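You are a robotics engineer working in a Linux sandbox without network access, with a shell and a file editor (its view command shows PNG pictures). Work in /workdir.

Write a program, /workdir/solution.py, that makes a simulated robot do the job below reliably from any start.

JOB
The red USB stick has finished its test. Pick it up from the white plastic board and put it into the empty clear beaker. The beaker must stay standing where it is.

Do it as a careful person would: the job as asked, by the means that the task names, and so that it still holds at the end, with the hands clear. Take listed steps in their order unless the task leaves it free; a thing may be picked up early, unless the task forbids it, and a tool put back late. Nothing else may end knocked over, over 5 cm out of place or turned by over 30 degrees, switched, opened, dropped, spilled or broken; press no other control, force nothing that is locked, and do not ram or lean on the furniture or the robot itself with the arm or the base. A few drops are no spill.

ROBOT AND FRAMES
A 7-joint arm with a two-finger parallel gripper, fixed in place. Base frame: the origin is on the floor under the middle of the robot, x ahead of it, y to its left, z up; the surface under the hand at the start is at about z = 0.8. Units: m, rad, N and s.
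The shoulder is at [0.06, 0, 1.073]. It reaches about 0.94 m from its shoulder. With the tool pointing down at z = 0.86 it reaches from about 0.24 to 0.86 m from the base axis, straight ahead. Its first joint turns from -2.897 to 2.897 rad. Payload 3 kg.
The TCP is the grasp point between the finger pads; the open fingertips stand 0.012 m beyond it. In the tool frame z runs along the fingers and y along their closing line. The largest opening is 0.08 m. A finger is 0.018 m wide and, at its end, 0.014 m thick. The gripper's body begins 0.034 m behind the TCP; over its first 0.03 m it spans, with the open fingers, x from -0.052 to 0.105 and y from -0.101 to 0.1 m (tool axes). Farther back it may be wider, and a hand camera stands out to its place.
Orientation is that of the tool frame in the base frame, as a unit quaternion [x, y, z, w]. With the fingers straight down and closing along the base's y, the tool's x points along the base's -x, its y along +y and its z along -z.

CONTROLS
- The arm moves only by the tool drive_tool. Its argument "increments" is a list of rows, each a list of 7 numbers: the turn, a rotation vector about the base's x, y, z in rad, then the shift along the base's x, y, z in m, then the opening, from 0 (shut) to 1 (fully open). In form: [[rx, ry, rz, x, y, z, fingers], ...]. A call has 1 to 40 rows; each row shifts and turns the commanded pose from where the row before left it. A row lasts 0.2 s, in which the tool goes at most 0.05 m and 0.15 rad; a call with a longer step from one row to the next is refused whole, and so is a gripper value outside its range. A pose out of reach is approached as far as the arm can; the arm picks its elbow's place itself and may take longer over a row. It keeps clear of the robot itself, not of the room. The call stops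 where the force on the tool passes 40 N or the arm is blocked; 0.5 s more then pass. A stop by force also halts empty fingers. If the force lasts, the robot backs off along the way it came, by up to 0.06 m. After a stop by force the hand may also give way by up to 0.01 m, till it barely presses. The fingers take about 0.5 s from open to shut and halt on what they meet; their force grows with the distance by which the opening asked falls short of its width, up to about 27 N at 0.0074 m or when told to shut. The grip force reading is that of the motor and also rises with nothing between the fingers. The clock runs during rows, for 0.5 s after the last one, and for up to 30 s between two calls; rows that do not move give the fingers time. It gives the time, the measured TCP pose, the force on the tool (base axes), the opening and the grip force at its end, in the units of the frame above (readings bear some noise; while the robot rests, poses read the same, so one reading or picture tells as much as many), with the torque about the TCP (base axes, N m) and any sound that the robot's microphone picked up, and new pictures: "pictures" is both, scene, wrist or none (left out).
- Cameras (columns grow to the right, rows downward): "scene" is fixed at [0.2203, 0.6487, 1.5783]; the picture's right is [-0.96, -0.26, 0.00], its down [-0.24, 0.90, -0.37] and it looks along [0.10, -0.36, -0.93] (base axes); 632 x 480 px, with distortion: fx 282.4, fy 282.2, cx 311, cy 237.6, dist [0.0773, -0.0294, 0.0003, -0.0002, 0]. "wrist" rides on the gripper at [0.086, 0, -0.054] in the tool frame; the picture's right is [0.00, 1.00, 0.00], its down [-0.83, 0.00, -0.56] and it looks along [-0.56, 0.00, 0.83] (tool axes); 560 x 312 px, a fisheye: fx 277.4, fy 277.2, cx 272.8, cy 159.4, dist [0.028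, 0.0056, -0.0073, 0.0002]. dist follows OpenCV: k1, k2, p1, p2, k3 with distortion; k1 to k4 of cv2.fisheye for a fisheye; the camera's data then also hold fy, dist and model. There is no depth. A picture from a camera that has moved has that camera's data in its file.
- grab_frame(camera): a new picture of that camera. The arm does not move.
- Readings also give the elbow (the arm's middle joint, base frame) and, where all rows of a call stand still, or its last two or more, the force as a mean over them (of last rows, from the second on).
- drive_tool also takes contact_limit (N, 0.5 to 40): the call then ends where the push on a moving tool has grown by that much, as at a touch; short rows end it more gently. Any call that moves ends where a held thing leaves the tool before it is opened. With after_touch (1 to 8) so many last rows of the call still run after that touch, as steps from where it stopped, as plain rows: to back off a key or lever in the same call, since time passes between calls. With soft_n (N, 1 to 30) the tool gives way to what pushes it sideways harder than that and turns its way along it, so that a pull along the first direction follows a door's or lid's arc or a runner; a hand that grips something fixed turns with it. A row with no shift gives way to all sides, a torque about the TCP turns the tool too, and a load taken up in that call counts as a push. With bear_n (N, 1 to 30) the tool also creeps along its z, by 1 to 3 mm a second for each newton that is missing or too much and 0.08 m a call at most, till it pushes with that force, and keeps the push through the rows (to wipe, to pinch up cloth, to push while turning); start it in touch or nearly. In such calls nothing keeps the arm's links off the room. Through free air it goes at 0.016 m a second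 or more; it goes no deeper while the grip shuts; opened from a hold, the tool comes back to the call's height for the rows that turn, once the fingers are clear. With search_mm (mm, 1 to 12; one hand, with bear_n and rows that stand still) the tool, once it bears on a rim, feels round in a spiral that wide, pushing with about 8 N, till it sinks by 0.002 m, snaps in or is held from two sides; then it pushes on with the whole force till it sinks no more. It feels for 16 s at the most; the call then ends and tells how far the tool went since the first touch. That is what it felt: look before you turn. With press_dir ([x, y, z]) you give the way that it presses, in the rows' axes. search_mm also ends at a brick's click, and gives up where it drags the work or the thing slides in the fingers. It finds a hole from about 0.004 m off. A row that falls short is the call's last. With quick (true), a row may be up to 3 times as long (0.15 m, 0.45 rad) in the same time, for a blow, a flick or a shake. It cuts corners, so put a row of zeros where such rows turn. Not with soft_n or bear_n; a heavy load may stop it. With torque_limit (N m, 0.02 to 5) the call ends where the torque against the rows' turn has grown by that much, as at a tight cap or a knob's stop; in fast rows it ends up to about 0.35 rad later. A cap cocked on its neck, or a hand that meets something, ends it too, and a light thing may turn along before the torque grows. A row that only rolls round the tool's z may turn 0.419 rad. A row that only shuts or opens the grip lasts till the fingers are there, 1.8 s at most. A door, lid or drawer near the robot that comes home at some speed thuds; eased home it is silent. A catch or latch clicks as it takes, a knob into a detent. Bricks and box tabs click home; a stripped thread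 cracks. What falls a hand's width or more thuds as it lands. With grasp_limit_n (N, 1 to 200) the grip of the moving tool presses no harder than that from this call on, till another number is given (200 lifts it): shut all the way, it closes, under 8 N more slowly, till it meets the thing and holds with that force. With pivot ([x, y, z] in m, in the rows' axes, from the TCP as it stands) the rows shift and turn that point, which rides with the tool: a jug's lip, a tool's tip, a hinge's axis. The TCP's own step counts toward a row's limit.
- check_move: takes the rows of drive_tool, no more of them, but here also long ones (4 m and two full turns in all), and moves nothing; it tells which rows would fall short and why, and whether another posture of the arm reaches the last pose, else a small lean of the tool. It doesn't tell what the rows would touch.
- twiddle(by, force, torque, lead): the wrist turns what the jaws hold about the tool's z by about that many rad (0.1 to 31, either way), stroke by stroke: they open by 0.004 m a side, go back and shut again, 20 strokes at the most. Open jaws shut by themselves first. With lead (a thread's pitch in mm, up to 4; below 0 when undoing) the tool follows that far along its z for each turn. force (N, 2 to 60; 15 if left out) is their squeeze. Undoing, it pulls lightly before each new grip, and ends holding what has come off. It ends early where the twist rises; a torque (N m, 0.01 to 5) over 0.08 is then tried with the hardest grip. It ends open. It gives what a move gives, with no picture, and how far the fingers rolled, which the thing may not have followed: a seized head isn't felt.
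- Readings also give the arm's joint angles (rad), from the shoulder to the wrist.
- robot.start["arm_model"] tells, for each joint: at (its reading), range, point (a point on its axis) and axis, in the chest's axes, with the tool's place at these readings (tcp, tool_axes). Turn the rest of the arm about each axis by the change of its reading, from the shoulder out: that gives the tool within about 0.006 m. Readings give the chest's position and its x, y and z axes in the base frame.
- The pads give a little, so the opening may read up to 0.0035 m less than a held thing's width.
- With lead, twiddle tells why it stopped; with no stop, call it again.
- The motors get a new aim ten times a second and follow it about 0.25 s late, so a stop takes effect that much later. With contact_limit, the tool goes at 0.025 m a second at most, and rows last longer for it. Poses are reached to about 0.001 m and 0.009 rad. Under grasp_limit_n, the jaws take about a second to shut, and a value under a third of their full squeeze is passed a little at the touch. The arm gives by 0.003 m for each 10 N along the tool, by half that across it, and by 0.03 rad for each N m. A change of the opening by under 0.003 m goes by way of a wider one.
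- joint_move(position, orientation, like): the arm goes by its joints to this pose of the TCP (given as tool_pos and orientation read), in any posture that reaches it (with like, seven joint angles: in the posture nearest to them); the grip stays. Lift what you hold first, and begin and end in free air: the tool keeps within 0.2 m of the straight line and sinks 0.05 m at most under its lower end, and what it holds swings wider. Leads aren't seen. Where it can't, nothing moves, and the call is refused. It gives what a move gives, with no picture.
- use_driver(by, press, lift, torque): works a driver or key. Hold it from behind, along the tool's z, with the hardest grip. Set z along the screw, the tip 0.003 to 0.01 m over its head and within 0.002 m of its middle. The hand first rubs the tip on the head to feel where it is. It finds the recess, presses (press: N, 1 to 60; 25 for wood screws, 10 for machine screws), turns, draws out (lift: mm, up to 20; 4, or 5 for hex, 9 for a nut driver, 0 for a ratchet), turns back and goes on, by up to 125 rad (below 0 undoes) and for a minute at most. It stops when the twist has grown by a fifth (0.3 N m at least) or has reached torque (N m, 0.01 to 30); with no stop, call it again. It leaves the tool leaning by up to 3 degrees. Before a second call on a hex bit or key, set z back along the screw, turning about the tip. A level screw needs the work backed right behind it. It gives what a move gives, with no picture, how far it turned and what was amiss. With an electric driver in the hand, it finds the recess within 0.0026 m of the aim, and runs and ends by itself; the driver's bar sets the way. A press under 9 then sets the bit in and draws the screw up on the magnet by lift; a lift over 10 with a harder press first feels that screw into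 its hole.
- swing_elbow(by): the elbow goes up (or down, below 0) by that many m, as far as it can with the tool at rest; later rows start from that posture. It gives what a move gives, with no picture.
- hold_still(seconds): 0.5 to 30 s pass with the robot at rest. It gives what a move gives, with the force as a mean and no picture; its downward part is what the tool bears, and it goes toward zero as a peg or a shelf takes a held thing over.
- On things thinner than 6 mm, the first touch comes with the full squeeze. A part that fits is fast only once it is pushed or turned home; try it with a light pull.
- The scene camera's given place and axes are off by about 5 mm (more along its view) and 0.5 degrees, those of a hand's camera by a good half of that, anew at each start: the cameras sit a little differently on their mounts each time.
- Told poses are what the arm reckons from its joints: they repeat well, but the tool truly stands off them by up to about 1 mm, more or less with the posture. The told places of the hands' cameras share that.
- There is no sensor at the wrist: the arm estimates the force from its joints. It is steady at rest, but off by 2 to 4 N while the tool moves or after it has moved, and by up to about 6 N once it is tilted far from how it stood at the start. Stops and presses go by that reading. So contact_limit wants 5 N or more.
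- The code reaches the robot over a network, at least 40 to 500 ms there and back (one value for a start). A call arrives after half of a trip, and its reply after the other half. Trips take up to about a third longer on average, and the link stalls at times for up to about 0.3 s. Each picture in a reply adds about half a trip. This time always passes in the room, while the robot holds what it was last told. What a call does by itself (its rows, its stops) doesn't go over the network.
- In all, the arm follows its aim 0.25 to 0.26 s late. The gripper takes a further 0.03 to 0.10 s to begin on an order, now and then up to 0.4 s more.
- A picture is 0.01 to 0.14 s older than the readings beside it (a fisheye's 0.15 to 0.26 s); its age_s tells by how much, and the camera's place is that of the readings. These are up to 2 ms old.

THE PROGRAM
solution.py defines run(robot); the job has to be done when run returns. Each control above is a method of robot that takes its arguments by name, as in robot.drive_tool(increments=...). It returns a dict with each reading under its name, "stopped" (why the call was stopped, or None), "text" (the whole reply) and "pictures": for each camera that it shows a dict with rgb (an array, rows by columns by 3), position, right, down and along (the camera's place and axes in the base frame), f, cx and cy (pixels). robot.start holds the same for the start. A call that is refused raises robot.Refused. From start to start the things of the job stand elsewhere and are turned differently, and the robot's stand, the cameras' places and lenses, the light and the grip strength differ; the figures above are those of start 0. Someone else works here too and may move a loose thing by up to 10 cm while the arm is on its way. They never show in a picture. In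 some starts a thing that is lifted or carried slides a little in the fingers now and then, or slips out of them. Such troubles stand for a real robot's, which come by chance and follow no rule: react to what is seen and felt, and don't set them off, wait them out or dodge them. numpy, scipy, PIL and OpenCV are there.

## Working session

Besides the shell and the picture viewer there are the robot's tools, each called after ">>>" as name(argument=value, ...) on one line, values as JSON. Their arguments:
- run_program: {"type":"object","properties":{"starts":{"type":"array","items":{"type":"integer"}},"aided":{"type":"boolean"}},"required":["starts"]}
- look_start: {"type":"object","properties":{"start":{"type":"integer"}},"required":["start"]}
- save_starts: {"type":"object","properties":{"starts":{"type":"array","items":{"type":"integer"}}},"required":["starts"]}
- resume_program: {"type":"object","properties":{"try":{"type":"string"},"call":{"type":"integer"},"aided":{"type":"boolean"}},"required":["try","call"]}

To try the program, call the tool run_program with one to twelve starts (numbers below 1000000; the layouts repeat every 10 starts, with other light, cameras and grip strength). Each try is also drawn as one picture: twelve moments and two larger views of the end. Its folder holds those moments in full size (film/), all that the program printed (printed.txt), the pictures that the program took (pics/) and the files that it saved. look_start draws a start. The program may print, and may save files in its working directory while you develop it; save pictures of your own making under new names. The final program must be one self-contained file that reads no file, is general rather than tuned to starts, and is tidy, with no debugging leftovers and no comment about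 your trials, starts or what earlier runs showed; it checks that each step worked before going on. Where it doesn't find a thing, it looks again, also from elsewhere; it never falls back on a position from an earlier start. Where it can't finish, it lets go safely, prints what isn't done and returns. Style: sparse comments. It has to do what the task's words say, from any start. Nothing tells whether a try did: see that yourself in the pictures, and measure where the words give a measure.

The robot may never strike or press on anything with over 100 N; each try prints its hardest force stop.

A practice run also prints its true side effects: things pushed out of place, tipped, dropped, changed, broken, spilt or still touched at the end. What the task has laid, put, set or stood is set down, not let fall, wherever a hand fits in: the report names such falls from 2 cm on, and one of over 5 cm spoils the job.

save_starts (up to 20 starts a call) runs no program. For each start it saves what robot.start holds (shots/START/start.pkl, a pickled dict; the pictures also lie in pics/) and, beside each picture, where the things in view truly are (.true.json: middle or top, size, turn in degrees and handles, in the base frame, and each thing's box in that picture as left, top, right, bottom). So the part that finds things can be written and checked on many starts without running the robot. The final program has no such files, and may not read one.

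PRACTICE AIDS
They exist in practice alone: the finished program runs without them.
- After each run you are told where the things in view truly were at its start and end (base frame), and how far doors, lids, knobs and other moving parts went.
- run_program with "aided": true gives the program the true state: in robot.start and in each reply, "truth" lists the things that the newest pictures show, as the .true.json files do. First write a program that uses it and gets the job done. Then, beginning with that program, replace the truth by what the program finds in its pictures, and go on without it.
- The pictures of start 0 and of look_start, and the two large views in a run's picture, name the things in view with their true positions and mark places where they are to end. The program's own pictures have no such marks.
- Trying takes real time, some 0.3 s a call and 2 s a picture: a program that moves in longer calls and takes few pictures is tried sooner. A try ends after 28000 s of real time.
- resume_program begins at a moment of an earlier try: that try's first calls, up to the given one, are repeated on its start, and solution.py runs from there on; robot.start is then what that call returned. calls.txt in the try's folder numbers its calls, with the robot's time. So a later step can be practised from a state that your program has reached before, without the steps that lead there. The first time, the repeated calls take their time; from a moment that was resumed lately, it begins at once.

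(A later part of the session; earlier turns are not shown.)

```bash
cd /workdir && python3 - <<'EOF'
import glob, cv2, numpy as np, os
def sheet(items,name,cols=4):
    ims=[]
    for f,label in items:
        im=cv2.resize(cv2.imread(f),(392,218),interpolation=cv2.INTER_AREA)
        cv2.putText(im,label,(4,18),0,0.6,(0,255,255),2); ims.append(im)
    while len(ims)%cols: ims.append(np.zeros_like(ims[0]))
    cv2.imwrite(name,np.vstack([np.hstack(ims[i:i+cols]) for i in range(0,len(ims),cols)]))
S=[210,311,412,513,614,715,816,917,1018,1119]
sheet([(sorted(glob.glob(f'runs/016_start{s}/pics/*_wrist.png'))[-1],str(s)) for s in S],'m_end.png')
for s in (917,1018):
    sheet([(f,os.path.basename(f)[:3]) for f in sorted(glob.glob(f'runs/016_start{s}/pics/*_wrist.png'))[1:]],f'm_{s}.png')
EOF
for s in 917 1018; do echo == $s; tr '\n' ';' < runs/016_start$s/calls.txt | sed 's/drive_tool/d/g'; echo; done; cmp solution.py runs/016_start210/solution.py && echo "final file = tried file"
```

```text
== 917
1 3.4 s joint_move;2 6.5 s d;3 7.5 s d;4 14.4 s d;5 15.4 s d;6 18.4 s d;7 19.4 s d;8 20.0 s check_move;9 24.9 s d;10 25.8 s d;11 26.3 s check_move;12 28.5 s d;13 29.5 s d;14 33.0 s d;15 34.2 s d;16 36.4 s d;17 37.4 s d;18 38.6 s d;19 39.9 s d;20 40.8 s d;21 41.3 s check_move;22 46.1 s d;23 47.2 s d;24 47.7 s check_move;25 49.8 s d;26 50.8 s d;27 54.5 s d;28 55.6 s d;29 57.8 s d;30 58.0 s check_move;31 60.8 s d;32 61.9 s d;33 63.8 s d;34 64.8 s d;35 69.6 s d;36 70.5 s d;37 71.8 s d;38 73.8 s d;39 75.0 s d;40 76.9 s d;41 77.9 s d;
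== 1018
1 3.2 s joint_move;2 6.4 s d;3 7.5 s d;4 14.7 s d;5 15.7 s d;6 19.5 s d;7 21.4 s d;8 22.0 s check_move;9 25.0 s d;10 29.1 s d;11 30.2 s d;12 32.6 s d;13 33.7 s d;14 38.4 s d;15 39.4 s d;16 39.9 s grab_frame;17 42.4 s d;18 43.4 s d;19 44.0 s check_move;20 48.7 s d;21 53.1 s d;22 54.1 s d;23 54.8 s check_move;24 56.8 s d;25 57.9 s d;26 61.9 s d;27 63.2 s d;28 65.4 s d;29 65.8 s check_move;30 68.2 s d;31 69.4 s d;32 71.5 s d;33 72.5 s d;34 77.7 s d;35 78.7 s d;36 80.5 s d;37 82.5 s d;38 83.8 s d;39 86.2 s d;40 87.2 s d;
final file = tried file
```

View /workdir/m_end.png

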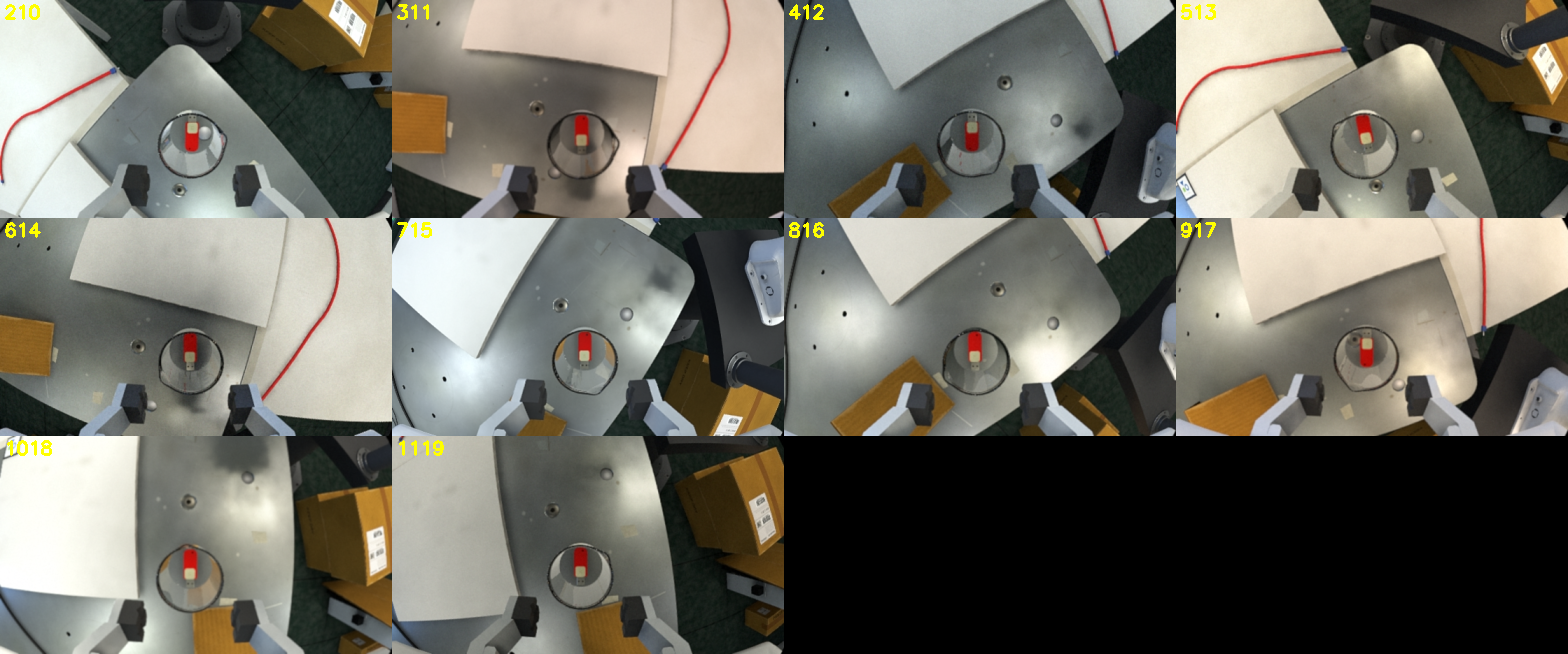

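View /workdir/m_917.png

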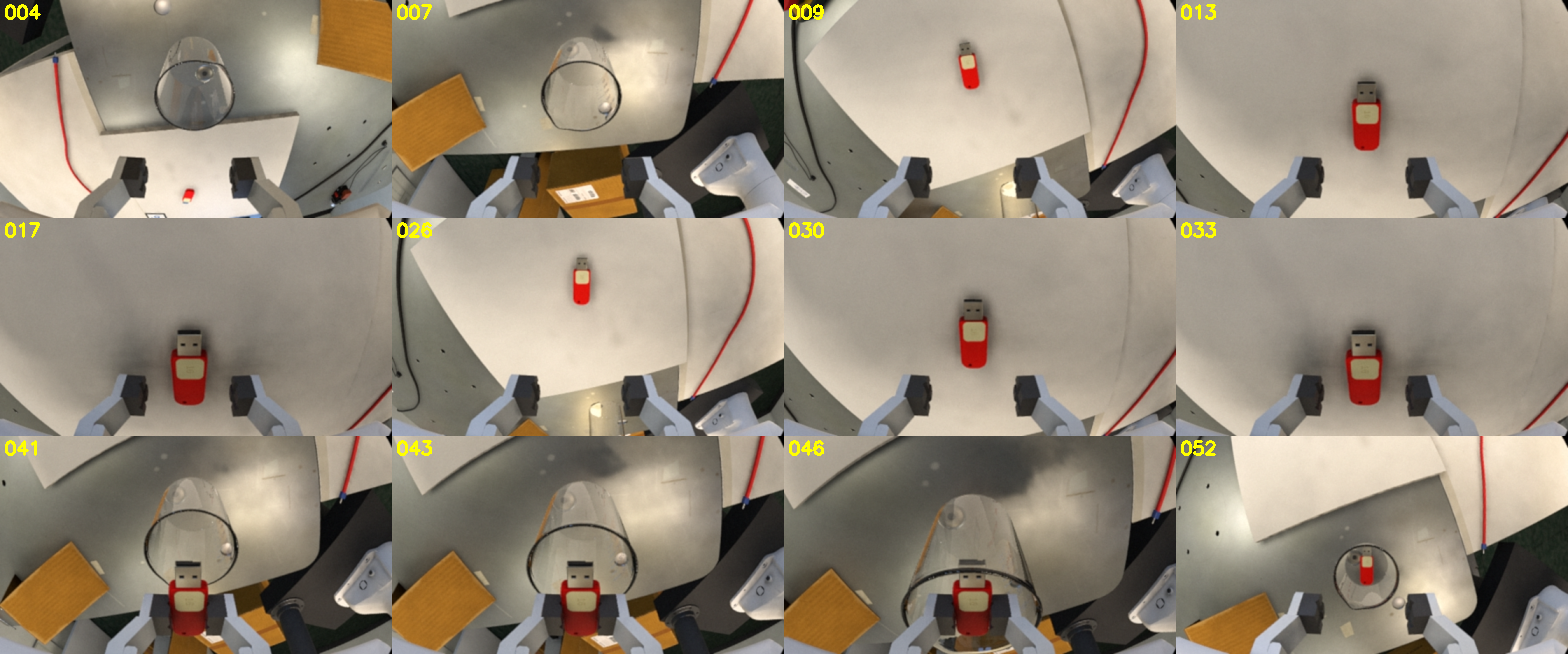

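View /workdir/m_1018.png

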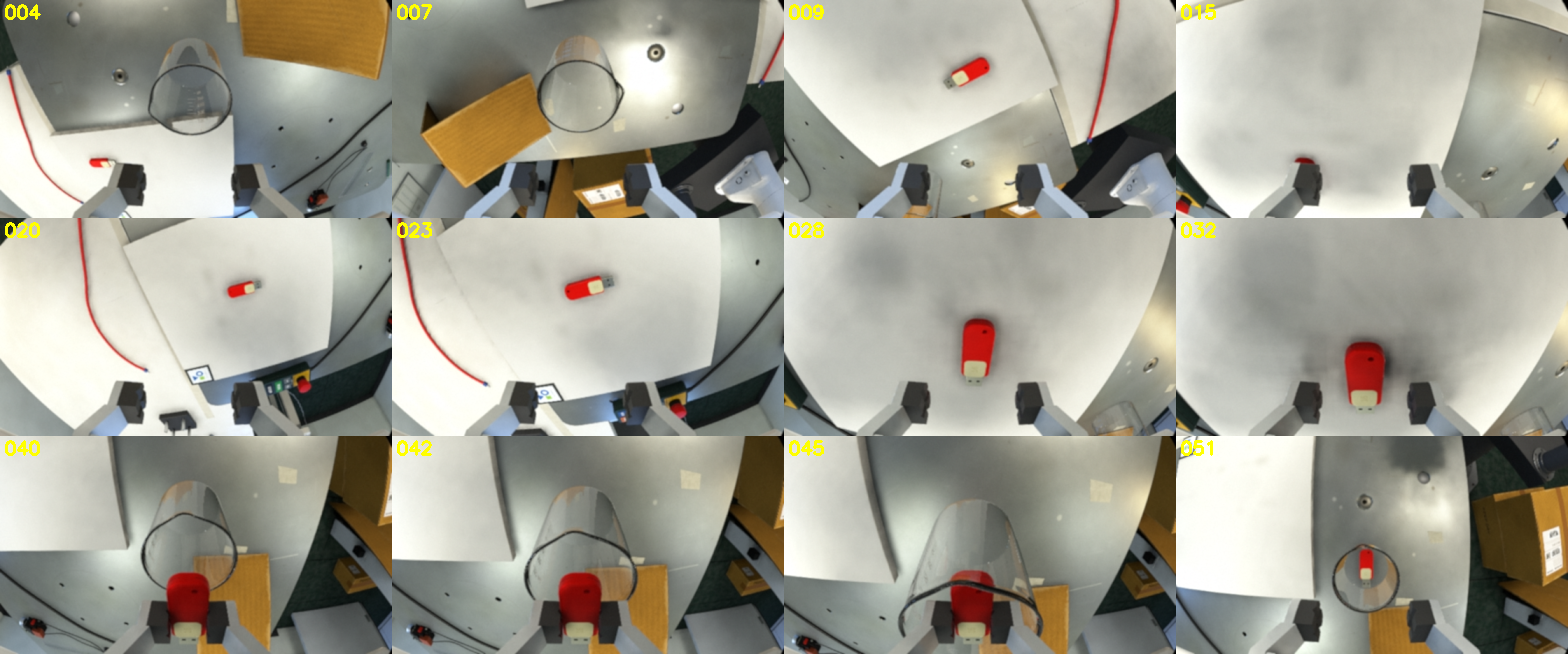

